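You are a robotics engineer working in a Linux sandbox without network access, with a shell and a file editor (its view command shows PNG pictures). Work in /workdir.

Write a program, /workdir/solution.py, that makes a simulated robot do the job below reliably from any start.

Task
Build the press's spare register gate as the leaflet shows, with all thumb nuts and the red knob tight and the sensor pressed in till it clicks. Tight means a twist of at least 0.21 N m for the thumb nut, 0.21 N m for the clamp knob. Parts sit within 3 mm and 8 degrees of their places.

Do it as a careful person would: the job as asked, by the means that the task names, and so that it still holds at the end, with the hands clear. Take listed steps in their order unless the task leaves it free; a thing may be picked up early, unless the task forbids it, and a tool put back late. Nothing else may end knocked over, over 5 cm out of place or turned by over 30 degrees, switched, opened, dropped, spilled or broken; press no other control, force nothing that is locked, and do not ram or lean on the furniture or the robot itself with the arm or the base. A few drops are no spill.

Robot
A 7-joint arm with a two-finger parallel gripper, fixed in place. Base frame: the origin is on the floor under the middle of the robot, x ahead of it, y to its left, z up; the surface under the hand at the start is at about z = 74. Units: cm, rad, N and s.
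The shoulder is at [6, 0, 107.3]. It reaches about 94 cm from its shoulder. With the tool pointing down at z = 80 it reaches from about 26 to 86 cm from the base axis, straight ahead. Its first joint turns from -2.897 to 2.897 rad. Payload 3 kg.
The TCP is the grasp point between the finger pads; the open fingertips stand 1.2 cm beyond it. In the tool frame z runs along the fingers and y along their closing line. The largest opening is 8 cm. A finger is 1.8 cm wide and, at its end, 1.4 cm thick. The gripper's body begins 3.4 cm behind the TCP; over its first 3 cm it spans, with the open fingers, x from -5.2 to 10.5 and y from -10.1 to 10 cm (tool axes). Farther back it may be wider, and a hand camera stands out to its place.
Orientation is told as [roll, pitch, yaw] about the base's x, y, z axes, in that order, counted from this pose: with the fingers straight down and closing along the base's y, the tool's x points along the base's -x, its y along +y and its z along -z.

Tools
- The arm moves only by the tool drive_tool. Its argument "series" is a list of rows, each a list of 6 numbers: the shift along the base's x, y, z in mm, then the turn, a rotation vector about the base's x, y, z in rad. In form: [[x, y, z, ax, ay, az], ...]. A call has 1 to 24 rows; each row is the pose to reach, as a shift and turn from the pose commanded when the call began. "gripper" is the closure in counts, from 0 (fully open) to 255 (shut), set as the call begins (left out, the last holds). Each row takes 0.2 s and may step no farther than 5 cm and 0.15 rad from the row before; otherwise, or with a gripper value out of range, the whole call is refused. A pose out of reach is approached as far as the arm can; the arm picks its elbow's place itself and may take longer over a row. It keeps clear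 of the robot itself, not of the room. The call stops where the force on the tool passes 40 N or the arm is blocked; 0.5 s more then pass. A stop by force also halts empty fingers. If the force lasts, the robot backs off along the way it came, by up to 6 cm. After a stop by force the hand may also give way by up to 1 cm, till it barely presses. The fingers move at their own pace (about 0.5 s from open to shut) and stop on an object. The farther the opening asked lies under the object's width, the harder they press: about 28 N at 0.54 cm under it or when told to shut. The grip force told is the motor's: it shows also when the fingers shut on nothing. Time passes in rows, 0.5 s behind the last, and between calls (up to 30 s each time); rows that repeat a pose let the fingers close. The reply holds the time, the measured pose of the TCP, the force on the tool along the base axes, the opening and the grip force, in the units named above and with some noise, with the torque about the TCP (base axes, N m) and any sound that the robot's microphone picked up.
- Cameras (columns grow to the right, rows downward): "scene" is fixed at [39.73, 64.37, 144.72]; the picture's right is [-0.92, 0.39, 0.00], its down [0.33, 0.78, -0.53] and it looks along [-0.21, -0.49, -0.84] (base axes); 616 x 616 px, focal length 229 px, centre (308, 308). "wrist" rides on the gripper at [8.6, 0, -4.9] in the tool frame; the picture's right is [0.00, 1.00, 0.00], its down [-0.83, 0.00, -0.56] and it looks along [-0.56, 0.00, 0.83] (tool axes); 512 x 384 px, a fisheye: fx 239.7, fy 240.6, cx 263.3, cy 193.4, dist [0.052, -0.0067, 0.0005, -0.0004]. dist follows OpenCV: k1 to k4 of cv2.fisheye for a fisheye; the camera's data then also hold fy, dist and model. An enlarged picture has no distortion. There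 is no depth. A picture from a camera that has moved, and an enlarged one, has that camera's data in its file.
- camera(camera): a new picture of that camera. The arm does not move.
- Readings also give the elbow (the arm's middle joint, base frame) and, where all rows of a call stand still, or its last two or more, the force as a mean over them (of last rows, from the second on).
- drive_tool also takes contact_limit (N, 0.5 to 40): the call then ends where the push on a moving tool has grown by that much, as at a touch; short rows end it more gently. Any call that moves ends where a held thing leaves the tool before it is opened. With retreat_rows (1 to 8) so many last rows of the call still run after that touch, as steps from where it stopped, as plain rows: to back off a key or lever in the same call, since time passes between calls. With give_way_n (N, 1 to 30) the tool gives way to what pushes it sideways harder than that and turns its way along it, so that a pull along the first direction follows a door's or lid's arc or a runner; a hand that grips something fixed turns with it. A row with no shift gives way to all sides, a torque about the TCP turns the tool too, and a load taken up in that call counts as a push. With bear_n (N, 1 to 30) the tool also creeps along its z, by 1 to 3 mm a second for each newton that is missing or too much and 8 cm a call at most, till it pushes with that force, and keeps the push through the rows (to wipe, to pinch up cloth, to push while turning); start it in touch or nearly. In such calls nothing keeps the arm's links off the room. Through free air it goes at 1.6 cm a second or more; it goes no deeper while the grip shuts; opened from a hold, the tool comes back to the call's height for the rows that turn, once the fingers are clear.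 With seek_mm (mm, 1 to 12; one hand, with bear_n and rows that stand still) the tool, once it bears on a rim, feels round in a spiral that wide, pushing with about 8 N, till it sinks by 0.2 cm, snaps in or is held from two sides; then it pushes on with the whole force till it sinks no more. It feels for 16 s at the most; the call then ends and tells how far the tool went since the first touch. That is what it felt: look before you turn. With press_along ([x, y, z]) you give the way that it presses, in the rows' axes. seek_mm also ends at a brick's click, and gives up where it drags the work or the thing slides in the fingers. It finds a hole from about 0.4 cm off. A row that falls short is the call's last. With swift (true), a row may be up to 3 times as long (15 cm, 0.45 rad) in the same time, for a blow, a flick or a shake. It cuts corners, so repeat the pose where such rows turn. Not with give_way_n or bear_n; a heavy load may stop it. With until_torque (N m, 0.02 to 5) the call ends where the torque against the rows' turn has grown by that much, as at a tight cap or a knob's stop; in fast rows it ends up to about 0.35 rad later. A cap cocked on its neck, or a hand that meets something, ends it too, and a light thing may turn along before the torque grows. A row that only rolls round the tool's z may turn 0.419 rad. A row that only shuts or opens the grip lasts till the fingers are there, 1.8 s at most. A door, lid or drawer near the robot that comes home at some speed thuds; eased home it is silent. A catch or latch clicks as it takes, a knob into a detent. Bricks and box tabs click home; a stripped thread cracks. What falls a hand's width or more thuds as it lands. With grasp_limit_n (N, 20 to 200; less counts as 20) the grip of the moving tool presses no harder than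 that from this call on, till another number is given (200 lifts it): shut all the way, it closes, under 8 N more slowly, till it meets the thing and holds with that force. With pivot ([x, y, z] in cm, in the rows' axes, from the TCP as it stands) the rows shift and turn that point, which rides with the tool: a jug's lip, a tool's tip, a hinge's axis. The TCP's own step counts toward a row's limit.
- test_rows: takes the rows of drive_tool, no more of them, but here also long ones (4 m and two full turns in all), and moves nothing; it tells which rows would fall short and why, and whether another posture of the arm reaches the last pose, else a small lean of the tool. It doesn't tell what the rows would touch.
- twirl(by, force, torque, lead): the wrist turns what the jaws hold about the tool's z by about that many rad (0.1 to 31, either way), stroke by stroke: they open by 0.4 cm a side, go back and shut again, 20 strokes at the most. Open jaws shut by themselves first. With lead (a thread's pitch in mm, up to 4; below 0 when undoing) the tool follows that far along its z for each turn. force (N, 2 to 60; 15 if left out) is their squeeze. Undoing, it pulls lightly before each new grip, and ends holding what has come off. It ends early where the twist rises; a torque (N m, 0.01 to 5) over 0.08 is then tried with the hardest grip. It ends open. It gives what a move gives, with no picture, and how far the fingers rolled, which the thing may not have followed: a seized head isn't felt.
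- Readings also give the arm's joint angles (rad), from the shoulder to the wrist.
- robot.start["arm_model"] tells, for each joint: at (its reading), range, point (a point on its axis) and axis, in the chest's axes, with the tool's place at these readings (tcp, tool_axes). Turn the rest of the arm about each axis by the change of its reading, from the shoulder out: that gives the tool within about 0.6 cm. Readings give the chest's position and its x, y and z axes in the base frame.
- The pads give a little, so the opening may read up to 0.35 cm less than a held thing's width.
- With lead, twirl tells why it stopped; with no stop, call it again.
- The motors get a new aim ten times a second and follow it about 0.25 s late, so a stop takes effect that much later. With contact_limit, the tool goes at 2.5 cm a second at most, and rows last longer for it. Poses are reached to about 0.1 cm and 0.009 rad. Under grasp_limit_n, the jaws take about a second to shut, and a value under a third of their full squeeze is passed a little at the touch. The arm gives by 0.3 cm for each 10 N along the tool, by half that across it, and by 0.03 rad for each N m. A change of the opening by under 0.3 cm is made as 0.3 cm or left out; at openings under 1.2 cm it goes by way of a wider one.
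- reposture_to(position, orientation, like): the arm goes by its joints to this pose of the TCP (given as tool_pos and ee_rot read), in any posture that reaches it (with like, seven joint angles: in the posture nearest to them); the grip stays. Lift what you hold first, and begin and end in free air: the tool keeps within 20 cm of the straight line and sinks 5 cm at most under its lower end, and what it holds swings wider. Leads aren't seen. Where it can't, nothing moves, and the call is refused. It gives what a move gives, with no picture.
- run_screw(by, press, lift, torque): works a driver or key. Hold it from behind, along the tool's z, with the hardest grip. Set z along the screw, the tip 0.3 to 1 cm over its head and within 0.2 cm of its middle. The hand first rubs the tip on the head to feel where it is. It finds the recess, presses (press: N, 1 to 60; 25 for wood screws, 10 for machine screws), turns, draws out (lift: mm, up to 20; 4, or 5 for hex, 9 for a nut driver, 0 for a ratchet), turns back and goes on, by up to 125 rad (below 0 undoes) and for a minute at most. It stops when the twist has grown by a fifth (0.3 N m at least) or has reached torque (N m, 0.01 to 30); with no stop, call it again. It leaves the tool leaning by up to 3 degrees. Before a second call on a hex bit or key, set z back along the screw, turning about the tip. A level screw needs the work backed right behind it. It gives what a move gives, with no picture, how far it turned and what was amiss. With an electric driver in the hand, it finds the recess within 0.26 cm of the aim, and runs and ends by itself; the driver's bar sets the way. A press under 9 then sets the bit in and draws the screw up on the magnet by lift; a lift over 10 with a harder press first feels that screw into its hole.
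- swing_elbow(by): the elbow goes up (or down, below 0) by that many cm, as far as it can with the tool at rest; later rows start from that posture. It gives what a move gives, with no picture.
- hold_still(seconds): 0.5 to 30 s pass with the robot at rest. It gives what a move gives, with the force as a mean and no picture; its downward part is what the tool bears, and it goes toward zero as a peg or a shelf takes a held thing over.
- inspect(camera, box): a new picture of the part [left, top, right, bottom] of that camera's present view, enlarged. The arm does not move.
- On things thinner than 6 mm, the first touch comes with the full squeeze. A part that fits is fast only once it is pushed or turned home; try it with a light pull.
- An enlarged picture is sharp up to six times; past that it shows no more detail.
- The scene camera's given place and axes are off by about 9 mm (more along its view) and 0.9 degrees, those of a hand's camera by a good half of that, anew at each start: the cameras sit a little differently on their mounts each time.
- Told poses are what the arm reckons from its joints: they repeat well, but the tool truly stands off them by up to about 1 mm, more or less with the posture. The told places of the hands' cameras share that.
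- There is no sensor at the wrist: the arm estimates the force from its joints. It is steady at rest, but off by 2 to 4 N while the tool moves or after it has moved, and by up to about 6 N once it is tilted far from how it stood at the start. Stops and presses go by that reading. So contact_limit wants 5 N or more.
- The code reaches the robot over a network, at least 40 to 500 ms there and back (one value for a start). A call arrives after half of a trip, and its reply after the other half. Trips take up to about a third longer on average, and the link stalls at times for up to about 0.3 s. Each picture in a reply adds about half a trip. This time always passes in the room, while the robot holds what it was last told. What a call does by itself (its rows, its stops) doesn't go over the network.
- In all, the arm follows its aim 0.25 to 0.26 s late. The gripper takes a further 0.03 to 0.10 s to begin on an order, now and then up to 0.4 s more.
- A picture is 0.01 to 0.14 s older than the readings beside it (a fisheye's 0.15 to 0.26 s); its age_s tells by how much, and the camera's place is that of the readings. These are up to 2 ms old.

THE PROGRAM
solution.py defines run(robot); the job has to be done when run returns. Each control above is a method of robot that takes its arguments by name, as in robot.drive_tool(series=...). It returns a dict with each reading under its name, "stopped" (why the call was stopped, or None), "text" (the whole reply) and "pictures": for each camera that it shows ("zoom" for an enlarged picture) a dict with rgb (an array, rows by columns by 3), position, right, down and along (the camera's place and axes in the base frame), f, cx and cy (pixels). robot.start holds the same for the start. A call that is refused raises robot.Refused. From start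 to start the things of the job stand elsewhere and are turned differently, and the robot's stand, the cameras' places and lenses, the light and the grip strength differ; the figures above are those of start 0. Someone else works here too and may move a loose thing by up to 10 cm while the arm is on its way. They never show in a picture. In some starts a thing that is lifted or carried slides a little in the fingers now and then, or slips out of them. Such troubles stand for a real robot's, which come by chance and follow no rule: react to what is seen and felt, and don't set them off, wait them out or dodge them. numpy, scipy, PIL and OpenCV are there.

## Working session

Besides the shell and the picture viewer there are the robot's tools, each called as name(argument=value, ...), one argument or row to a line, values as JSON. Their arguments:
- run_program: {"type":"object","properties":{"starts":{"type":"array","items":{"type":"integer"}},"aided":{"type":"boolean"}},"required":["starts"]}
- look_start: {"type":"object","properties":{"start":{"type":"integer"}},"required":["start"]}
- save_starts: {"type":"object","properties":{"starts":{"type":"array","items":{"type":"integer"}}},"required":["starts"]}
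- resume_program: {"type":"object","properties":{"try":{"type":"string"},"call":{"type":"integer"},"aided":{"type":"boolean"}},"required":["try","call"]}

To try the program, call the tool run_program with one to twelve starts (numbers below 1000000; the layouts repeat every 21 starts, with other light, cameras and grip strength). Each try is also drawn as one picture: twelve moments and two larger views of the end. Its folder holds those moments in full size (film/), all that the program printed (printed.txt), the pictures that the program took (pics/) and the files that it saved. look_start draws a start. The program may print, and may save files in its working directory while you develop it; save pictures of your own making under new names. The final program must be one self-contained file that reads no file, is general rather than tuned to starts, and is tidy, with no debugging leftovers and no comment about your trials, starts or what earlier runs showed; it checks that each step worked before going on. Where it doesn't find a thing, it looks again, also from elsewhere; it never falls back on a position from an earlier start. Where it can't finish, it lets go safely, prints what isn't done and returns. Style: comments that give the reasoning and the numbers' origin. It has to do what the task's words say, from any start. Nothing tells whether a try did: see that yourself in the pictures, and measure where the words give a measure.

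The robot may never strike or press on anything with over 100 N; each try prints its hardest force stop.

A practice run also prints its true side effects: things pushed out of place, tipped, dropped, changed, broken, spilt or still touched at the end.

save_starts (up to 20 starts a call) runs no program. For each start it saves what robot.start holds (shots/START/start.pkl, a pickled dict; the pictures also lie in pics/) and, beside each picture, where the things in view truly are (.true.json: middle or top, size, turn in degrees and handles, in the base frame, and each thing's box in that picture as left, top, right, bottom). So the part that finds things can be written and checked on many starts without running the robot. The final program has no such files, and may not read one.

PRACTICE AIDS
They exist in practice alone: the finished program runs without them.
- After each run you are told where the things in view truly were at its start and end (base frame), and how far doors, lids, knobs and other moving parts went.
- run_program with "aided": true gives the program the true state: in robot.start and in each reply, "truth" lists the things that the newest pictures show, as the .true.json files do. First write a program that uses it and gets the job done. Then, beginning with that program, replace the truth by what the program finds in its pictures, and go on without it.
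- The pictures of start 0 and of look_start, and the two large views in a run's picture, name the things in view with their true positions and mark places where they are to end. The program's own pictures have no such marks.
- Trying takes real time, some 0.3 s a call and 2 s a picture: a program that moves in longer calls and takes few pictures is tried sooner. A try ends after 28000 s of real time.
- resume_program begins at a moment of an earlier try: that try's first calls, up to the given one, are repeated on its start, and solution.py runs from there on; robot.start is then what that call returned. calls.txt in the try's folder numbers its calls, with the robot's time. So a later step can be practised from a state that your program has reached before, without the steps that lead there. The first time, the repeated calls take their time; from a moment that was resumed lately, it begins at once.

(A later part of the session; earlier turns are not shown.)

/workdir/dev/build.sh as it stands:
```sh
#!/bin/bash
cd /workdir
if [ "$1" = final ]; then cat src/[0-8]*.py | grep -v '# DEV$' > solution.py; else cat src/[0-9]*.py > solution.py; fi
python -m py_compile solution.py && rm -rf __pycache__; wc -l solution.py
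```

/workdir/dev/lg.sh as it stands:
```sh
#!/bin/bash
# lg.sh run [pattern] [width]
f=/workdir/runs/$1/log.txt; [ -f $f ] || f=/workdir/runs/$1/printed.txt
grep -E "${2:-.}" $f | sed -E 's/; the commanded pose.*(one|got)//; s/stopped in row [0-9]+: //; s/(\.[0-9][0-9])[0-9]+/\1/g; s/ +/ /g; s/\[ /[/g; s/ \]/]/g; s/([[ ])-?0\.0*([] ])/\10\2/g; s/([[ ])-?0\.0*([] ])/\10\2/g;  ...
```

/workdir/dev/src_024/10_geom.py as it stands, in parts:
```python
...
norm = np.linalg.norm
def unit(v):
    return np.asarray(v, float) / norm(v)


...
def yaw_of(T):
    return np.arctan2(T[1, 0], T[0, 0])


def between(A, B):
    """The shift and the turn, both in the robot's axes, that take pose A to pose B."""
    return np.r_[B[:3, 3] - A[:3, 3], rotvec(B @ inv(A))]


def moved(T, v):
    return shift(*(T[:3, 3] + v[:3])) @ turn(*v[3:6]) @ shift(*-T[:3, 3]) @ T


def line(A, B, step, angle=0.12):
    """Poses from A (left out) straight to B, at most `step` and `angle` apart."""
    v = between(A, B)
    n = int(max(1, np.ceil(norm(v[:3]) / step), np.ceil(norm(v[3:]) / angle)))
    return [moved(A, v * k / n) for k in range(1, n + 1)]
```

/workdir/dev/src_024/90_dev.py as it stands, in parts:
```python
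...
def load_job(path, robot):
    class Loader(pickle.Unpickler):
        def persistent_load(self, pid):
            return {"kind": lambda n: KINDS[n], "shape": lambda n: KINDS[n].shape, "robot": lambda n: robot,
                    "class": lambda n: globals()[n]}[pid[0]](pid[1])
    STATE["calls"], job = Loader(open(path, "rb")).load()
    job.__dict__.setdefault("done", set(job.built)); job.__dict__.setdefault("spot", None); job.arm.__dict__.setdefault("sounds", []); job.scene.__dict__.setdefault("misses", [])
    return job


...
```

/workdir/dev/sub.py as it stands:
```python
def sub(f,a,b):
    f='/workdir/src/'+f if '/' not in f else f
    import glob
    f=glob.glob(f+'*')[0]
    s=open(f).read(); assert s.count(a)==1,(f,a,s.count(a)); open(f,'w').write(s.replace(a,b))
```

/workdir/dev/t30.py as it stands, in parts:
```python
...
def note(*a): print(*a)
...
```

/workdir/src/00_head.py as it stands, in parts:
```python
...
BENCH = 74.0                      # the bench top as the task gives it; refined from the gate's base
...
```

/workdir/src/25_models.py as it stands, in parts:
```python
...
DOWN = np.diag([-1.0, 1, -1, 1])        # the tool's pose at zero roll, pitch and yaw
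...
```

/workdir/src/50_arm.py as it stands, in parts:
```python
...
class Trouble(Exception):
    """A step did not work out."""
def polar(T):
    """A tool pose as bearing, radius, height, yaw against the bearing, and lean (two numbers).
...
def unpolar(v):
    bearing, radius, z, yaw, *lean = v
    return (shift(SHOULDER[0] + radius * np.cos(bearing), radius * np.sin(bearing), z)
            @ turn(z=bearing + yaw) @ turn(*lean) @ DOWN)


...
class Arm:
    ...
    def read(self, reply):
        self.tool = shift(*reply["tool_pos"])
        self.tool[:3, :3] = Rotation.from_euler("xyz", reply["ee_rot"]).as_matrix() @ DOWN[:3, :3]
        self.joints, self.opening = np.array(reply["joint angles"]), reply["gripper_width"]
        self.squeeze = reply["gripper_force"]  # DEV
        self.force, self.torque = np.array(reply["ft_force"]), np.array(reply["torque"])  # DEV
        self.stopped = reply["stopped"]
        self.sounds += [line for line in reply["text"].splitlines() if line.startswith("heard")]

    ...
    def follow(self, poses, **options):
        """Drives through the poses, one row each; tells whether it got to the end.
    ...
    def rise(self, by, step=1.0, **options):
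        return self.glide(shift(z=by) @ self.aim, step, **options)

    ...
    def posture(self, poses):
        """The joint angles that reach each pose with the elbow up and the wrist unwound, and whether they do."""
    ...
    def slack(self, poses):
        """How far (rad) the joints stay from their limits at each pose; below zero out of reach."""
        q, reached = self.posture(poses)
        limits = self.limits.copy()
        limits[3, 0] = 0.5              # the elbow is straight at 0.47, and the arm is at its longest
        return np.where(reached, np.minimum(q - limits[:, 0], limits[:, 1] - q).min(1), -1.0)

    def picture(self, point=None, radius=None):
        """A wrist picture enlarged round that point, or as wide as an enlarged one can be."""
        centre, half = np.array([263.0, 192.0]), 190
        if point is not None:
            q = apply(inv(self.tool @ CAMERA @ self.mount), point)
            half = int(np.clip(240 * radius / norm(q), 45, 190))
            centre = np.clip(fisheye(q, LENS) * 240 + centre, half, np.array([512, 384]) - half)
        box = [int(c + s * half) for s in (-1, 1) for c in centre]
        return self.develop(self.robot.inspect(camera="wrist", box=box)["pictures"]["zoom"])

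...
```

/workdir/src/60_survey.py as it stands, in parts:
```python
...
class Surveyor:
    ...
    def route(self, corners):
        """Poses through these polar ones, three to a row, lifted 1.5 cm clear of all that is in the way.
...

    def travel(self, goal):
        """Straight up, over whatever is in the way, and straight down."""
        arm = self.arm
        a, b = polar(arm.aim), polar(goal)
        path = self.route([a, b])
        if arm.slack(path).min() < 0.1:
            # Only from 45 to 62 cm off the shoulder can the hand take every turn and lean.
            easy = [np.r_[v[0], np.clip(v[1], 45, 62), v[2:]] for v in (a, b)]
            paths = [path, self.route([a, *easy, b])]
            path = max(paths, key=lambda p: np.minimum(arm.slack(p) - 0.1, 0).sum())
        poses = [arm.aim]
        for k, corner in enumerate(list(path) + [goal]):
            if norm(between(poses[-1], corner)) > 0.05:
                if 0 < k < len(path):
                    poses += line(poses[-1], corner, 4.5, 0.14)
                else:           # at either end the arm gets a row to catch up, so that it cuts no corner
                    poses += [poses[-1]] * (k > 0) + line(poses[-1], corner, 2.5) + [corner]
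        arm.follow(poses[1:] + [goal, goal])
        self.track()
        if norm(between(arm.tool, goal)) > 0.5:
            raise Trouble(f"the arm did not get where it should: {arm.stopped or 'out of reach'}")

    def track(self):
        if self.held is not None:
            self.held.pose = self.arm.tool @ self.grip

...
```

```bash
cd /workdir; dev/lg.sh 027_start3 "\] A " 200 | cut -d' ' -f3- | sed -n 1,200p | awk 'NR%3==0' | head -37; sed -n 1,6p runs/027_start3/calls.txt
```

```text
2 True [57.15 3.33 0] nom [0 2.14 0 .58 -3.33] was [.03 .42] at [-.44 .64] then [.57 2.12 -.44 .64 -3.03]
5 True [61.13 2.43 -.26] nom [.04 1.79 .16 .97 -2.57] was [-.06 1.00] at [-.04 .96] then [.34 1.80 -.04 .96 -2.45]
8 True [58.50 3.06 .52] nom [-.18 2.40 -.13 -.15 -2.90] was [1.11 .06] at [-1.32 -.04] then [-.01 2.24 -1.29 -.04 -1.92]
11 True [43.03 .42 -.26] nom [.05 2.74 .61 .15 -.95] was [-.10 1.23] at [.63 .16] then [-.18 2.73 .62 .16 -.95]
14 True [64.15 3.05 -.26] nom [0 1.58 .02 1.15 -3.07] was [.01 .69] at [-.44 1.21] then [.64 1.57 -.43 1.21 -2.81]
17 True [50.26 2.06 -.52] nom [.11 2.15 .46 .96 -2.52] was [-.49 .42] at [-.71 1.08] then [1.26 2.13 -.72 1.08 -1.69]
20 True [63.23 .15 0] nom [0 1.9 0 .73 -.15] was [-1.24 1.15] at [-.83 .95] then [.97 1.84 -.83 .95 .34]
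23 True [44.91 -.54 0] nom [0 2.57 0 .50 .54] was [-.84 .65] at [-.51 .57] then [1.28 2.54 -.50 .57 .90]
26 True [47.37 3.26 -.26] nom [0 2.29 -.03 .85 -3.23] was [-.49 .75] at [-.59 .98] then [1.06 2.26 -.58 .97 -2.83]
29 True [42.82 -1.40 .26] nom [.07 2.58 .46 .58 .95] was [.08 .39] at [.47 .58] then [.05 2.58 .46 .57 .94]
32 True [57.60 1.20 0] nom [0 2.12 0 .62 -1.20] was [.66 .38] at [.35 .65] then [-.52 2.11 .36 .65 -1.45]
35 True [47.91 -1.88 .26] nom [.09 2.49 .49 .52 1.42] was [1.19 .88] at [.97 .75] then [-1.24 2.44 .96 .74 1.11]
38 True [46.82 3.38 -.78] nom [-.02 1.88 -.12 1.53 -3.27] was [.54 .55] at [.02 1.53] then [-.43 1.88 .03 1.52 -3.42]
41 True [69.27 -1.69 .26] nom [.09 1.63 .27 .83 1.45] was [.53 .76] at [1.09 1.18] then [-.92 1.56 1.09 1.17 1.07]
44 True [46.2 -.83 -.26] nom [-.07 2.60 -.58 .34 1.35] was [.56 1.07] at [.90 .46] then [-1.36 2.57 .89 .46 .3]
47 True [49.39 2.21 -.26] nom [.05 2.28 .25 .82 -2.46] was [.28 .84] at [.51 .90] then [-.76 2.27 .52 .90 -2.64]
50 True [38.96 2.31 .52] nom [-.03 2.75 -1.55 .36 -.84] was [.38 1.58] at [-.42 -.09] then [-1.49 2.90 -.44 -.09 -1.63]
53 True [44.93 2.80 0] nom [0 2.57 0 .46 -2.80] was [.18 .18] at [.15 .46] then [-.57 2.56 .16 .46 -2.92]
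56 True [48.13 1.20 -.26] nom [.11 2.49 .52 .47 -1.69] was [.54 .51] at [.60 .49] then [-.19 2.48 .60 .49 -1.75]
59 True [56.7 -.78 -.26] nom [-.15 2.27 -.38 .37 1.15] was [.44 .26] at [.40 .37] then [-.81 2.27 .39 .37 .59]
62 True [48.38 2.58 -.78] nom [.06 1.88 .27 1.48 -2.82] was [-.03 .42] at [.54 1.59] then [-.57 1.86 .53 1.59 -3.03]
65 True [40.95 -.75 0] nom [0 2.69 0 .34 .75] was [.49 .74] at [1.18 .78] then [-1.36 2.59 1.18 .78 -.04]
68 True [40.44 3.49 -.26] nom [-.01 2.53 -.11 .80 -3.37] was [.65 .75] at [0 .80] then [-.81 2.53 -.03 .80 -3.43]
71 True [46.57 2.29 .26] nom [-.09 2.59 -.57 .34 -1.76] was [1.02 .79] at [-.13 .29] then [-1.16 2.62 -.10 .29 -2.11]
74 True [65.39 2.04 -.78] nom [.14 1.30 .50 1.47 -2.38] was [.53 .52] at [.91 1.66] then [-.46 1.27 .91 1.65 -2.55]
77 True [44.07 2.17 0] nom [0 2.59 0 .48 -2.17] was [.90 1.02] at [.28 .49] then [-1.14 2.59 .27 .50 -2.37]
80 True [58.29 2.16 .52] nom [-.32 2.21 -.86 .44 -1.32] was [1.15 1.02] at [.06 .27] then [-.95 2.27 .05 .27 -1.97]
83 True [37.21 2.73 -.26] nom [.01 2.64 .14 .71 -2.88] was [.10 .16] at [.18 .72] then [-.79 2.64 .18 .72 -2.91]
86 True [42.27 2.89 0] nom [0 2.65 0 .45 -2.89] was [.18 .61] at [.04 .44] then [-.49 2.65 .04 .45 -2.92]
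89 True [47.37 -1.08 -.26] nom [-.10 2.53 -.54 .44 1.58] was [.79 1.51] at [1.10 .74] then [-1.4 2.47 1.09 .73 .45]
92 True [45.22 2.53 .26] nom [-.04 2.66 -.54 .27 -2.05] was [.93 .49] at [.19 .23] then [-1.43 2.68 .17 .23 -2.57]
95 True [51.35 -.14 0] nom [0 2.35 0 .53 .14] was [1.03 .76] at [.96 .84] then [-1.21 2.27 .97 .84 -.49]
98 True [44.75 1.64 0] nom [0 2.57 0 .52 -1.64] was [1.48 1.17] at [.73 .68] then [-1.42 2.53 .70 .67 -2.15]
101 True [37.80 -.77 .52] nom [.03 2.50 .35 1.03 .39] was [1.36 .67] at [.88 1.39] then [-1.47 2.43 .88 1.38 -.01]
104 True [42.53 -.35 -.26] nom [-.02 2.77 -.53 .14 .80] was [.82 .66] at [1.01 .27] then [-1.42 2.72 .91 .23 -.26]
107 True [48.12 -1.02 0] nom [0 2.46 0 .53 1.02] was [.81 .82] at [.91 .79] then [-1.30 2.39 .91 .79 .39]
1 5.5 s drive_tool
2 7.2 s reposture_to
3 10.9 s drive_tool
4 13.1 s drive_tool
5 16.6 s drive_tool
6 18.8 s drive_tool
```

```bash
cd /workdir; python - <<'EOF'
exec(open('dev/sub.py').read())
sub('50','''        self.joints, self.opening = np.array(reply["joint angles"]), reply["gripper_width"]
''','''        self.joints, self.elbow, self.opening = reply["joint angles"], reply["elbow"], reply["gripper_width"]
''')
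sub('50','''    def picture(''','''    def unwind(self):
        """Takes the usual posture again, high over the bench, after the wrist has wound round its stretched pose.

        A wound wrist bends by only 33 degrees, so the hand rises in line with the forearm where it has to.
        """
        self.rise(BENCH + 36 - self.aim[2, 3], 3)
        for _ in range(int(max(BENCH + 36 - self.aim[2, 3], 0) / 3)):
            toward = np.cross(self.aim[:3, 2], unit(self.aim[:3, 3] - self.elbow))
            self.follow([moved(self.aim, np.r_[0, 0, 3, toward * min(1, 0.12 / (norm(toward) + 1e-6))])])
        pose = unpolar((polar(self.tool)[0], 50, BENCH + 38, 0, 0, 0))
        try:
            self.read(self.robot.reposture_to(position=pose[:3, 3].tolist(), orientation=[0, 0, float(yaw_of(pose @ DOWN))],
                                              like=self.posture(pose[None])[0][0].tolist()))
        except self.robot.Refused as refusal:
            raise Trouble(f"a move was refused: {refusal}")
        self.aim, self.trust = self.tool, 0

    def picture(''')
s=open('src/60_survey.py').read(); a=s.index("    def travel("); b=s.index("    def track(")
open('src/60_survey.py','w').write(s[:a]+'''    def way(self, goal):
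        """The rows to the goal: straight up, over whatever is in the way, and straight down."""
        arm = self.arm
        a, b = polar(arm.aim), polar(goal)
        path = self.route([a, b])
        if arm.slack(path).min() < 0.1:
            # Only from 45 to 62 cm off the shoulder can the hand take every turn and lean.
            easy = [np.r_[v[0], np.clip(v[1], 45, 62), v[2:]] for v in (a, b)]
            path = max(path, self.route([a, *easy, b]), key=lambda p: np.minimum(arm.slack(p) - 0.1, 0).sum())
        poses = [arm.aim]
        for k, corner in enumerate(list(path) + [goal]):
            if norm(between(poses[-1], corner)) > 0.05:
                if 0 < k < len(path):
                    poses += line(poses[-1], corner, 4.5, 0.14)
                else:           # at either end the arm gets a row to catch up, so that it cuts no corner
                    poses += [poses[-1]] * (k > 0) + line(poses[-1], corner, 2.5) + [corner]
        return poses[1:] + [goal, goal]

    def travel(self, goal):
        arm = self.arm
        there = arm.follow(self.way(goal))
        if abs(arm.joints[4]) > 1.9 and (arm.joints[5] < 0 or not there) and not arm.stopped:
            note("unwind", np.array(arm.joints))  # DEV
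            arm.unwind()
            arm.follow(self.way(goal))
        self.track()
        if abs(arm.joints[4]) > 1.6 or arm.joints[5] < 0: note("joints", np.array(arm.joints), polar(goal))  # DEV
        if norm(between(arm.tool, goal)) > 0.5:
            raise Trouble(f"the arm did not get where it should: {arm.stopped or 'out of reach'}")

'''+s[b:])
sub('90','job.__dict__.setdefault("done"','job.arm.__dict__.setdefault("joints", [0]*7); job.__dict__.setdefault("done"')
EOF
dev/build.sh
```

```text
2018 solution.py
```

resume_program(
  try="025_start3",
  call=620,
  aided=true,
)

```text
start 3: the program ran to its end; ended at 1358 s after 126 calls; force stops 0; side effects: none; picture: runs/028_start3/film.png
truly, at the start (base frame, cm): drive roller middle [16.0, 70.4, 76.6], turned 37.0 degrees; pinch roller middle [12.4, 75.2, 76.6], turned 37.0 degrees; bridge bar middle [10.3, 43.1, 74.6], turned -42.0 degrees; head stop bar middle [22.5, 64.7, 74.7], turned 41.0 degrees; stop finger middle [55.1, 39.4, 76.6], turned -44.0 degrees; stop finger middle [59.1, 35.5, 76.6], turned -44.0 degrees; stop finger middle [63.2, 31.6, 76.6], turned -44.0 degrees; stop finger middle [67.2, 27.8, 76.6], turned -44.0 degrees; bearing block middle [49.0, 20.1, 76.2], turned 152.0 degrees; pinch spring middle [44.7, 24.5, 75.0], turned 85.0 degrees; bearing block middle [68.2, 46.4, 76.2], turned -38.0 degrees; pinch spring middle [43.3, 28.2, 75.0], turned 117.0 degrees; side guide middle [39.1, 19.9, 74.7], turned 112.0 degrees; jogger pad middle [31.3, 24.2, 75.1], turned -12.0 degrees; clamp knob middle [59.2, 44.7, 74.8], turned -148.0 degrees; sheet sensor middle [56.6, 0.9, 75.1], turned -169.0 degrees
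truly, at the end (base frame, cm): drive roller middle [33.6, 47.7, 76.4], turned -45.0 degrees; pinch roller middle [33.6, 47.8, 78.8], turned -45.0 degrees; bridge bar middle [32.2, 46.3, 85.5], turned -45.0 degrees; head stop bar middle [38.3, 52.5, 76.7], turned 135.0 degrees; stop finger middle [42.6, 48.3, 78.0], turned -45.0 degrees; stop finger middle [39.8, 51.0, 78.0], turned -45.0 degrees; stop finger middle [37.0, 53.9, 78.0], turned -45.0 degrees; stop finger middle [34.2, 56.8, 78.0], turned -45.0 degrees; bearing block middle [25.9, 55.4, 81.6], turned -135.0 degrees; bearing block middle [41.3, 40.0, 81.6], turned 135.0 degrees; side guide middle [35.8, 33.9, 78.3], turned -45.0 degrees; jogger pad middle [19.8, 50.1, 78.7], turned -45.0 degrees; clamp knob middle [34.4, 32.4, 79.8], turned -126.0 degrees; sheet sensor middle [30.9, 45.1, 85.9], turned -99.0 degrees; thumb nut middle [46.0, 44.8, 78.2], turned -106.0 degrees; thumb nut middle [24.3, 57.0, 86.9], turned -56.0 degrees
The gate is built.
real 182s
```

```bash
cd /workdir && ls && wc -l src/*.py && ls runs | tail -30 && cat dev/build.sh dev/ex.sh dev/lg.sh; cat dev/resume.txt
```

```text
dev
pics
runs
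shots
solution.py
src
start0
view
    19 src/00_head.py
    65 src/10_geom.py
   119 src/20_shapes.py
   144 src/25_models.py
    24 src/27_seats.py
   228 src/30_vision.py
    68 src/35_calib.py
   266 src/40_scene.py
   161 src/50_arm.py
   221 src/55_grasp.py
   148 src/60_survey.py
   156 src/65_handle.py
   286 src/70_job.py
   113 src/90_dev.py
  2018 total
009_start16
010_start9
011_start8
012_start8
013_start8
014_start8
015_start8
016_start8
017_start8
018_start1
018_start8
019_start8
020_start8
021_start8
022_start0
022_start2
023_start2
024_start0
024_start10
024_start11
024_start2
025_start1
025_start3
025_start4
025_start5
025_start6
025_start7
026_start3
027_start3
028_start3
#!/bin/bash
cd /workdir
if [ "$1" = final ]; then cat src/[0-8]*.py | grep -v '# DEV$' > solution.py; else cat src/[0-9]*.py > solution.py; fi
python -m py_compile solution.py && rm -rf __pycache__; wc -l solution.py
#!/bin/bash
cd /workdir; cat src/[0-9]*.py dev/$1.py > solution.py; python -m py_compile solution.py && rm -rf __pycache__
#!/bin/bash
# lg.sh run [pattern] [width]
f=/workdir/runs/$1/log.txt; [ -f $f ] || f=/workdir/runs/$1/printed.txt
grep -E "${2:-.}" $f | sed -E 's/; the commanded pose.*(one|got)//; s/stopped in row [0-9]+: //; s/(\.[0-9][0-9])[0-9]+/\1/g; s/ +/ /g; s/\[ /[/g; s/ \]/]/g; s/([[ ])-?0\.0*([] ])/\10\2/g; s/([[ ])-?0\.0*([] ])/\10\2/g; s/([[ -])0\.([0-9])/\1.\2/g; s/^\[([0-9]+) [0-9]+s\]/\1/' | cut -c1-${3:-150}
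/workdir/runs/025_start3/state620.pkl
```

```bash
cd /workdir && cat src/00_head.py src/10_geom.py src/20_shapes.py src/25_models.py src/27_seats.py
```

```text
"""Builds the press's spare register gate as its leaflet shows.

Lengths are in cm, angles in rad, forces in N.
"""
import collections
import copy
import functools
import itertools

import cv2
import numpy as np
from scipy.ndimage import maximum_filter1d
from scipy.optimize import least_squares
from scipy.spatial.transform import Rotation

BENCH = 74.0                      # the bench top as the task gives it; refined from the gate's base
SHOULDER = np.array([6.0, 0.0, 107.3])
LENS = (0.052, -0.0067, 0.0005, -0.0004)      # the wrist camera's distortion, from the task
LENS_RADIUS = 262                 # px; farther from its centre the fisheye picture is black


# ---------------------------------------------------------------- poses (4 x 4, cm)
norm = np.linalg.norm


def unit(v):
    return np.asarray(v, float) / norm(v)


def wrap(a, period=2 * np.pi):
    return (a + period / 2) % period - period / 2


def shift(x=0.0, y=0.0, z=0.0):
    T = np.eye(4)
    T[:3, 3] = x, y, z
    return T


def turn(x=0.0, y=0.0, z=0.0):
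    """The turn with this rotation vector."""
    T = np.eye(4)
    T[:3, :3] = cv2.Rodrigues(np.array([x, y, z], float))[0]
    return T


def nudge(v):
    """Three shifts and a rotation vector as a pose."""
    return shift(*v[:3]) @ turn(*v[3:6])


def inv(T):
    out = np.eye(4)
    out[:3, :3] = T[:3, :3].T
    out[:3, 3] = -T[:3, :3].T @ T[:3, 3]
    return out


def apply(T, pts):
    return np.asarray(pts, float) @ T[:3, :3].T + T[:3, 3]


def rotvec(T):
    return Rotation.from_matrix(T[:3, :3]).as_rotvec()


def yaw_of(T):
    return np.arctan2(T[1, 0], T[0, 0])


def between(A, B):
    """The shift and the turn, both in the robot's axes, that take pose A to pose B."""
    return np.r_[B[:3, 3] - A[:3, 3], rotvec(B @ inv(A))]


def moved(T, v):
    return shift(*(T[:3, 3] + v[:3])) @ turn(*v[3:6]) @ shift(*-T[:3, 3]) @ T


def line(A, B, step, angle=0.12):
    """Poses from A (left out) straight to B, at most `step` and `angle` apart."""
    v = between(A, B)
    n = int(max(1, np.ceil(norm(v[:3]) / step), np.ceil(norm(v[3:]) / angle)))
    return [moved(A, v * k / n) for k in range(1, n + 1)]


# ---------------------------------------------------------------- shapes and their outlines
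class Shape:
    """Boxes, round rods and marks on upward faces, in a thing's own frame."""

    def __init__(self, boxes=(), rods=(), rings=(), lines=(), hidden=(), slack=-0.02, bevel=0.0):
        self.boxes = [np.array(b, float).reshape(3, 2) for b in boxes]    # x0 x1 y0 y1 z0 z1
        self.rods = [tuple(map(float, r)) for r in rods]                  # x y radius z0 z1
        self.rings = list(rings)                                          # x y z radius
        self.lines = [np.array(l, float).reshape(2, 3) for l in lines]    # both ends
        self.hidden = [np.array(b, float).reshape(3, 2) for b in hidden]  # hide things, show no edges
        self.slack = slack                                                # margin when it hides others
        self.bevel = bevel                                                # radius of the boxes' edges
        self.solids = np.array(self.boxes + self.hidden
                               + [[(x - r, x + r), (y - r, y + r), (z0, z1)] for x, y, r, z0, z1 in self.rods])
        self.low, self.high = self.solids[:, :, 0].min(0), self.solids[:, :, 1].max(0)
        self.middle = (self.low + self.high) / 2
        self.size = norm(self.high - self.low)

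    def outline(self, eye, step):
        """Points about `step` apart, and their tangents, on the edges that face the eye."""
        pts, tans, insets = [], [], []

        def line(a, b, inset=(0, 0, 0)):
            n = max(2, int(round(norm(b - a) / step)))
            pts.append(a + np.outer((np.arange(n) + 0.5) / n, b - a))
            tans.append(np.tile(unit(b - a), (n, 1)))
            insets.append(np.tile(inset, (n, 1)))

        def ring(x, y, z, r, whole):
            n = max(10, int(round(2 * np.pi * r / step)))
            a = (np.arange(n) + 0.5) * 2 * np.pi / n
            c, s = np.cos(a), np.sin(a)
            keep = np.full(n, True) if whole else (eye[0] - x) * c + (eye[1] - y) * s > r
            pts.append(np.c_[x + r * c, y + r * s, np.full(n, z)][keep])
            tans.append(np.c_[-s, c, 0 * c][keep])
            insets.append(0 * tans[-1])

        for box, k, ends in itertools.product(self.boxes, range(3), ([0, 0], [0, 1], [1, 0], [1, 1])):
            faces, outward = [(k + 1) % 3, (k + 2) % 3], 2 * np.array(ends) - 1
            a, b, inset = np.zeros((3, 3))
            a[faces] = b[faces] = box[faces, ends]
            a[k], b[k] = box[k]
            ahead = (eye - a)[faces] * outward
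            if ahead.max() > 0:
                # A rounded edge shows at its middle, or where the line of sight grazes it.
                inset[faces] = self.bevel * outward * (unit((1, 1) if ahead.min() > 0 else np.abs(ahead[::-1])) - 1)
                line(a, b, inset)
        for x, y, r, z0, z1 in self.rods:
            ring(x, y, z1, r, eye[2] > z1)
            ring(x, y, z0, r, eye[2] < z0)
            away = np.hypot(eye[0] - x, eye[1] - y)
            if away > 1.05 * r:
                for side in (-1, 1):
                    a = np.arctan2(eye[1] - y, eye[0] - x) + side * np.arccos(r / away)
                    line(np.array([x + r * np.cos(a), y + r * np.sin(a), z0]),
                         np.array([x + r * np.cos(a), y + r * np.sin(a), z1]))
        for x, y, z, r in self.rings:
            if eye[2] > z:
                ring(x, y, z, r, True)
        for a, b in self.lines:
            if eye[2] > min(a[2], b[2]):
                line(a, b)
        seen = ~self.hides(np.vstack(pts), eye)
        return (np.vstack(pts) + np.vstack(insets))[seen], np.vstack(tans)[seen]

    def hides(self, pts, eye, grow=-0.02):
        """Which of the points lie behind the shape, grown by `grow`, for this eye."""
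        d = eye - pts
        d = np.where(np.abs(d) < 1e-9, 1e-9, d)
        hit = np.zeros(len(pts), bool)
        for box in self.boxes + self.hidden:
            t0, t1 = (box[:, 0] - grow - pts) / d, (box[:, 1] + grow - pts) / d
            hit |= np.maximum(np.minimum(t0, t1).max(1), 0) < np.minimum(np.maximum(t0, t1).min(1), 1)
        a = (d[:, :2] ** 2).sum(1)
        for x, y, r, z0, z1 in self.rods:
            o = pts[:, :2] - (x, y)
            mid = -(o * d[:, :2]).sum(1) / a
            half = np.sqrt(np.maximum(mid ** 2 - ((o ** 2).sum(1) - (r + grow) ** 2) / a, 0))
            t0, t1 = (z0 - grow - pts[:, 2]) / d[:, 2], (z1 + grow - pts[:, 2]) / d[:, 2]
            hit |= (np.maximum(np.maximum(mid - half, np.minimum(t0, t1)), 0)
                    < np.minimum(np.minimum(mid + half, np.maximum(t0, t1)), 1))
        return hit

    def distance(self, pts):
        """How far each point is from the shape; below zero inside."""
        best = np.full(len(pts), np.inf)
        for box in self.boxes + self.hidden:
            out = np.abs(pts - box.mean(1)) - (box[:, 1] - box[:, 0]) / 2
            best = np.minimum(best, norm(np.maximum(out, 0), axis=1) + np.minimum(out.max(1), 0))
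        for x, y, r, z0, z1 in self.rods:
            side, end = np.hypot(pts[:, 0] - x, pts[:, 1] - y) - r, np.abs(pts[:, 2] - (z0 + z1) / 2) - (z1 - z0) / 2
            best = np.minimum(best, np.hypot(np.maximum(side, 0), np.maximum(end, 0))
                              + np.minimum(np.maximum(side, end), 0))
        return best

    @functools.cache
    def skin(self, step):
        """Points on the surface, at most `step` apart."""
        def ticks(a, b):
            return np.linspace(a, b, int(np.ceil((b - a) / step)) + 1)

        pts = []
        for box in self.boxes + self.hidden:
            grid = np.stack(np.meshgrid(*(ticks(*ends) for ends in box)), -1).reshape(-1, 3)
            pts.append(grid[((grid == box[:, 0]) | (grid == box[:, 1])).any(1)])
        for x, y, r, z0, z1 in self.rods:
            for radius in ticks(0, r):
                a = np.linspace(0, 2 * np.pi, max(8, int(8 * radius / step)), endpoint=False)
                pts += [np.c_[x + radius * np.cos(a), y + radius * np.sin(a), 0 * a + z]
                        for z in (ticks(z0, z1) if radius == r else (z0, z1))]
        pts = np.unique(np.vstack(pts), axis=0)
        return pts[self.distance(pts) > -0.01]


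def rectangle(x0, x1, y0, y1, z):
    c = [(x0, y0, z), (x1, y0, z), (x1, y1, z), (x0, y1, z)]
    return [(c[k], c[(k + 1) % 4]) for k in range(4)]


# ---------------------------------------------------------------- the things of the job
# All sizes were measured by fitting these outlines to enlarged pictures from several sides.
# The gate's frame: origin on the bench midway between the towers, x from the feed table
# (front) to the rear table, y to the left.
SIDES = (1, -1)


def span(side, a, b):
    return sorted((side * a, side * b))


def tower_top(s):
    """The T-shaped opening: a 1.8 cm pocket for the block and a 1.3 cm slot for the shafts."""
    half = [(0.65, 9.5), (0.65, 10.0), (0.9, 10.0), (0.9, 11.8)]
    path = [(x, s * y, 7.2) for x, y in half] + [(-x, s * y, 7.2) for x, y in half[::-1]]
    return list(zip(path, path[1:]))


BASE = Shape(
    boxes=[(-12.5, 9.1, -15, 15, 0, 0.6), (-12.5, -3.1, -14, 14, 0.6, 3.6), (3.5, 9.1, -14, 14, 0.6, 2.0)]
    + [(-1.5, 1.5, *span(s, 9.5, 14), 0.6, 7.2) for s in SIDES],
    rods=[(-10.3, -11.4, 0.3, 3.6, 6.3), (-5.9, -11.4, 0.28, 3.6, 5.0),
          (-9.5, 11.4, 0.28, 3.6, 4.9), (-6.7, 11.4, 0.28, 3.6, 4.9)]
    + [r for s in SIDES for r in ((6.7, s * 10.8, 0.3, 2.0, 4.6), (0, s * 13.1, 0.7, 7.2, 10.9),
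                                  (0, s * 13.1, 0.3, 10.9, 13.3))],
    lines=[((-12.5, y, 3.6), (-3.1, y, 3.6)) for y in (-6.2, -3.8, 3.8, 6.2)] + tower_top(1) + tower_top(-1),
    hidden=[(-2.9, -0.5, *span(s, 15, 17.4), 0, 0.75) for s in SIDES])


UPRIGHT, FLIPPED, ON_SIDE, ON_END = np.eye(4), turn(x=np.pi), turn(x=np.pi / 2), turn(y=np.pi / 2)


class Kind:
    """A sort of thing: its shape, its colour and the ways it can rest.

    colour is the mean and the spread of its tones against the bench's (see Picture.tones).
    spins is how often it looks the same in a turn about its own z; 0 stands for round.
    """

    def __init__(self, name, shape, colour, spins, rests=(UPRIGHT,)):
        self.name, self.shape, self.spins = name, shape, spins
        self.colour = np.array(colour, float).reshape(2, 3)
        self.cores = [Shape(boxes=[box]) for box in shape.boxes] or [Shape(rods=shape.rods[:1])]    # of that colour
        self.rests = []                 # each with its middle over the origin and its foot at z = 0
        for rest in rests:
            pts = apply(rest, shape.skin(0.5))
            self.rests.append(shift(*-(pts.min(0) + pts.max(0))[:2] / 2, -pts[:, 2].min()) @ rest)
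        self.bench_rests = list(self.rests)

    def yaws(self, rest, step):
        """The turns about the vertical that look different in that rest, `step` cm apart at its ends."""
        if abs(rest[2, 2]) > 0.9:
            period = 2 * np.pi / self.spins if self.spins else 0
        else:
            period = 2 * np.pi if self in (SENSOR, BLOCK, LEAFLET) else np.pi
        n = max(1, int(np.ceil(period * self.shape.size / step)))
        return np.arange(n) * period / n

    def likeness(self, tones):
        return np.exp(-0.5 * (((tones - self.colour[0]) / self.colour[1]) ** 4).sum(-1))


STEEL = (0.2, -0.03, -0.13, 1.0, 0.16, 0.07)
WOOD = (0.0, -0.72, -0.05, 0.8, 0.28, 0.1)
SLOTS = (-6, -2, 2, 6)
ROLLER = Shape(rods=[(0, 0, 1.2, -8, 8), (0, 0, 0.6, 8, 11.6), (0, 0, 0.6, -11.6, -8)])

BAR = Kind("head stop bar", Shape(
    boxes=[(-12.4, 12.4, -1.4, 1.4, 0, 1.4)], rings=[(s * 10.8, 0, 1.4, 0.44) for s in SIDES],
    lines=[l for x in SLOTS for l in rectangle(x - 1.04, x + 1.04, -0.44, 0.44, 1.4)]), STEEL, 2, (UPRIGHT, ON_SIDE))
FINGER = Kind("stop finger", Shape(boxes=[(-1, 1, -0.4, 0.4, 0, 4)], bevel=0.08), (-1.1, -0.4, -0.08, 0.65, 0.65, 0.15), 2,
              (UPRIGHT, ON_SIDE, ON_END))         # black, but its sides mirror the wood
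NUT = Kind("thumb nut", Shape(rods=[(0, 0, 1.3, 0.4, 1.6), (0, 0, 0.75, 0, 0.4)], rings=[(0, 0, 1.6, 0.47)]),
           (-0.6, -0.03, -0.13, 1.3, 0.2, 0.08), 0, (UPRIGHT, ON_SIDE, FLIPPED))
DRIVE = Kind("drive roller", ROLLER, (-0.15, -1.42, -0.03, 0.7, 0.35, 0.15), 0, (ON_END,))
PINCH = Kind("pinch roller", ROLLER, (-1.0, -0.06, -0.12, 0.6, 0.25, 0.1), 0, (ON_END,))
BLOCK = Kind("bearing block", Shape(boxes=[(-0.84, 0.84, -0.84, 0.84, 0, 3.4)], rods=[(0, 0, 0.3, 3.4, 4.3)],
                                    hidden=[(-0.15, 0.15, -0.15, 0.15, 4.3, 4.5)], bevel=0.08),
             (0, -0.45, 0.02, 0.9, 0.28, 0.15), 4, (UPRIGHT, ON_SIDE))
SPRING = Kind("pinch spring", Shape(rods=[(0, 0, 0.8, 0, 2.0)], rings=[(0, 0, 2.0, 0.39)]),
              (-0.3, 0.8, -0.17, 0.9, 0.5, 0.15), 0, (UPRIGHT, ON_SIDE))
BRIDGE = Kind("bridge bar", Shape(
    boxes=[(-14.6, 14.6, -1.2, 1.2, 0, 1.2), (-1.35, 1.35, 1.2, 5.2, 0, 1.2)],
    rings=[(s * 13.1, 0, 1.2, 0.46) for s in SIDES] + [(0, 3.8, 1.2, 0.68)]), (0.2, -1.05, 0.17, 0.8, 0.45, 0.15), 1)
SENSOR = Kind("sheet sensor", Shape(rods=[(0, 0, 1.1, 3.0, 5.38), (0, 0, 0.54, 0.05, 3.0)], hidden=[(-0.2, 0.2, -0.2, 0.2, 5.38, 5.55)]),
              (0, -1.5, 0.35, 0.8, 0.55, 0.25), 0, (ON_END, FLIPPED))
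PAD = Kind("jogger pad", Shape(boxes=[(-2.5, 2.5, -0.9, 0.9, 0, 2.2)], rings=[(s * 1.4, 0, 2.2, 0.35) for s in SIDES],
                               bevel=0.08), STEEL, 2, (UPRIGHT, ON_SIDE, ON_END))
GUIDE = Kind("side guide", Shape(boxes=[(-3.8, 3.8, -1.18, 1.18, 0, 1.4)], rings=[(s * 2.2, 0, 1.4, 0.38) for s in SIDES],
                                 bevel=0.08), STEEL, 2, (UPRIGHT, ON_SIDE))
KNOB = Kind("clamp knob", Shape(rods=[(0, 0, 1.5, 0.48, 1.6), (0, 0, 0.75, 0, 0.48)], rings=[(0, 0, 1.6, 0.405)]),
            (-0.3, -1.0, -0.5, 0.9, 0.45, 0.22), 0, (UPRIGHT, ON_SIDE, FLIPPED))

RACK = Kind("rack", Shape(
    boxes=[(-11, 11, -5, 5, 0, 1.8)], rings=[(-7, 2.8, 1.8, 0.67)],
    lines=[l for x in (2.8, 8.4) for l in rectangle(x - 0.93, x + 0.93, 1.87, 3.73, 1.8)]), WOOD, 1)
RACK_SEATS = [shift(x, -2.8, 0.6) for x in (-8.4, -2.8, 2.8, 8.4)]
CRADLE = Kind("cradle", Shape(
    boxes=[(-11, 11, -5, 5, 0, 0.6)]
    + [(*span(s, 9.6, 11), *y, 0.6, 3.0) for s in SIDES for y in ((-5, -3.65), (-2.35, 2.35), (3.65, 5))]), WOOD, 2)
CRADLE.cores = CRADLE.cores[:1]
for roller in DRIVE, PINCH:
    roller.rests.insert(0, shift(z=2.6) @ ON_END)       # in the cradle's notches
# An A3 board that leans back at 60 degrees, its lower edge 0.7 cm over the bench.
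LEAFLET = Kind("leaflet", Shape(boxes=[(0, 29.7, -21, 21, -0.4, 0)], slack=0.8), (0.4, -0.12, -0.1, 0.6, 0.16, 0.07), 1)
LEAFLET.rests = [shift(z=0.7) @ turn(y=-np.pi / 3)]
LEAFLET.cores = [Shape(boxes=[(0, 4, -21, 21, -0.4, 0)])]    # seen from above, only its foot lies where it seems to
STAND = Kind("stand", Shape(boxes=[(0, 20, -21.3, 21.3, -1, 0.4)], slack=0.3), STEEL, 1)      # the plate under it
GATE = Kind("base", BASE, STEEL, 1)
FIXTURES = (GATE, RACK, CRADLE)


# ---------------------------------------------------------------- the hand, in the tool's frame
# From the task's figures, and from side views in the scene camera.
DOWN = np.diag([-1.0, 1, -1, 1])        # the tool's pose at zero roll, pitch and yaw
CAMERA = shift(8.6, 0, -4.9)            # its axes: right, down, along
CAMERA[:3, :3] = np.array([(0, 1, 0), (-0.8267, 0, -0.5627), (-0.5627, 0, 0.8267)]).T
PALM = [(-2.1, 2.1, -10.2, 10.2, -5.5, -3.4), (-3.0, 3.0, -10.4, 10.4, -11, -5.5), (-5.2, -2.5, -2, 2, -8.4, -4.5),
        (7.2, 11.1, -1.7, 1.7, -8.3, -4.7), (3, 8, -0.6, 0.6, -10, -7)]          # the last two: camera and bracket
WRIST = Shape(boxes=[(-6, 8, -9, 9, -15.5, -10)], rods=[(0, 0, 14, -28, -15.5)])


def finger_boxes(opening):
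    h = opening / 2
    return [box for s in SIDES for box in ((-0.9, 0.9, *span(s, h, h + 1.4), -0.7, 1.2),
                                           (-1.0, 1.0, *span(s, h + 0.6, h + 2.1), -1.4, -0.7),
                                           (-1.05, 1.05, *span(s, h + 1.2, h + 2.75), -3.4, -1.4))]


@functools.cache
def hand_shape(opening):
    """As much of the hand as its camera can see."""
    return Shape(hidden=finger_boxes(opening) + PALM[:1], slack=0.15)


@functools.cache
def hand_points(opening):
    """Points on the hand, close enough that no stud fits between those that come near one."""
    palm = Shape(boxes=PALM)
    near = palm.skin(0.55)
    return np.vstack([Shape(boxes=finger_boxes(opening)).skin(0.5), near[near[:, 2] > -6.2] + (0, 0, 0.2),
                      palm.skin(1.6), WRIST.skin(4.0)])


# ---------------------------------------------------------------- the leaflet's steps
# Each seat: its name, the part, the seat of what carries it (None for the base), the part's pose
# on that, and how far over its seat the part can first touch a stud or a rim.
Seat = collections.namedtuple("Seat", "name kind on pose entry")
ACROSS = turn(z=np.pi / 2)
SIDE_NAMES = ((1, "left"), (-1, "right"))
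SEATS = (
    [Seat("head stop bar", BAR, None, shift(6.7, 0, 2.0) @ ACROSS, 2.6)]
    + [Seat(f"{name} bar nut", NUT, None, shift(6.7, s * 10.8, 3.4), 1.2) for s, name in SIDE_NAMES]
    + [Seat(f"stop finger {k + 1}", FINGER, "head stop bar", shift(x), 1.4) for k, x in enumerate(SLOTS)]
    + [Seat("drive roller", DRIVE, None, shift(z=2.4) @ ON_SIDE, 5.4),
       Seat("pinch roller", PINCH, None, shift(z=4.8) @ ON_SIDE, 3.0)]
    + [Seat(f"{name} block", BLOCK, None, shift(0, s * 10.9, 5.4), 1.8) for s, name in SIDE_NAMES]
    + [Seat(f"{name} spring", SPRING, f"{name} block", shift(z=3.4), 1.2) for _, name in SIDE_NAMES]
    + [Seat("bridge bar", BRIDGE, None, shift(z=10.9) @ ACROSS, 2.4)]
    + [Seat(f"{name} bridge nut", NUT, None, shift(0, s * 13.1, 12.1), 1.2) for s, name in SIDE_NAMES]
    + [Seat("sheet sensor", SENSOR, "bridge bar", shift(0, 3.8, -1.8), 3.0),
       Seat("jogger pad", PAD, None, shift(-8.1, 11.4, 3.6), 1.3),
       Seat("side guide", GUIDE, None, shift(-8.1, -11.4, 3.6), 2.7),
       Seat("clamp knob", KNOB, None, shift(-10.3, -11.4, 5.0), 1.3)])
SCREWED = (NUT, KNOB)
COUNTS = collections.Counter(seat.kind for seat in SEATS)
```

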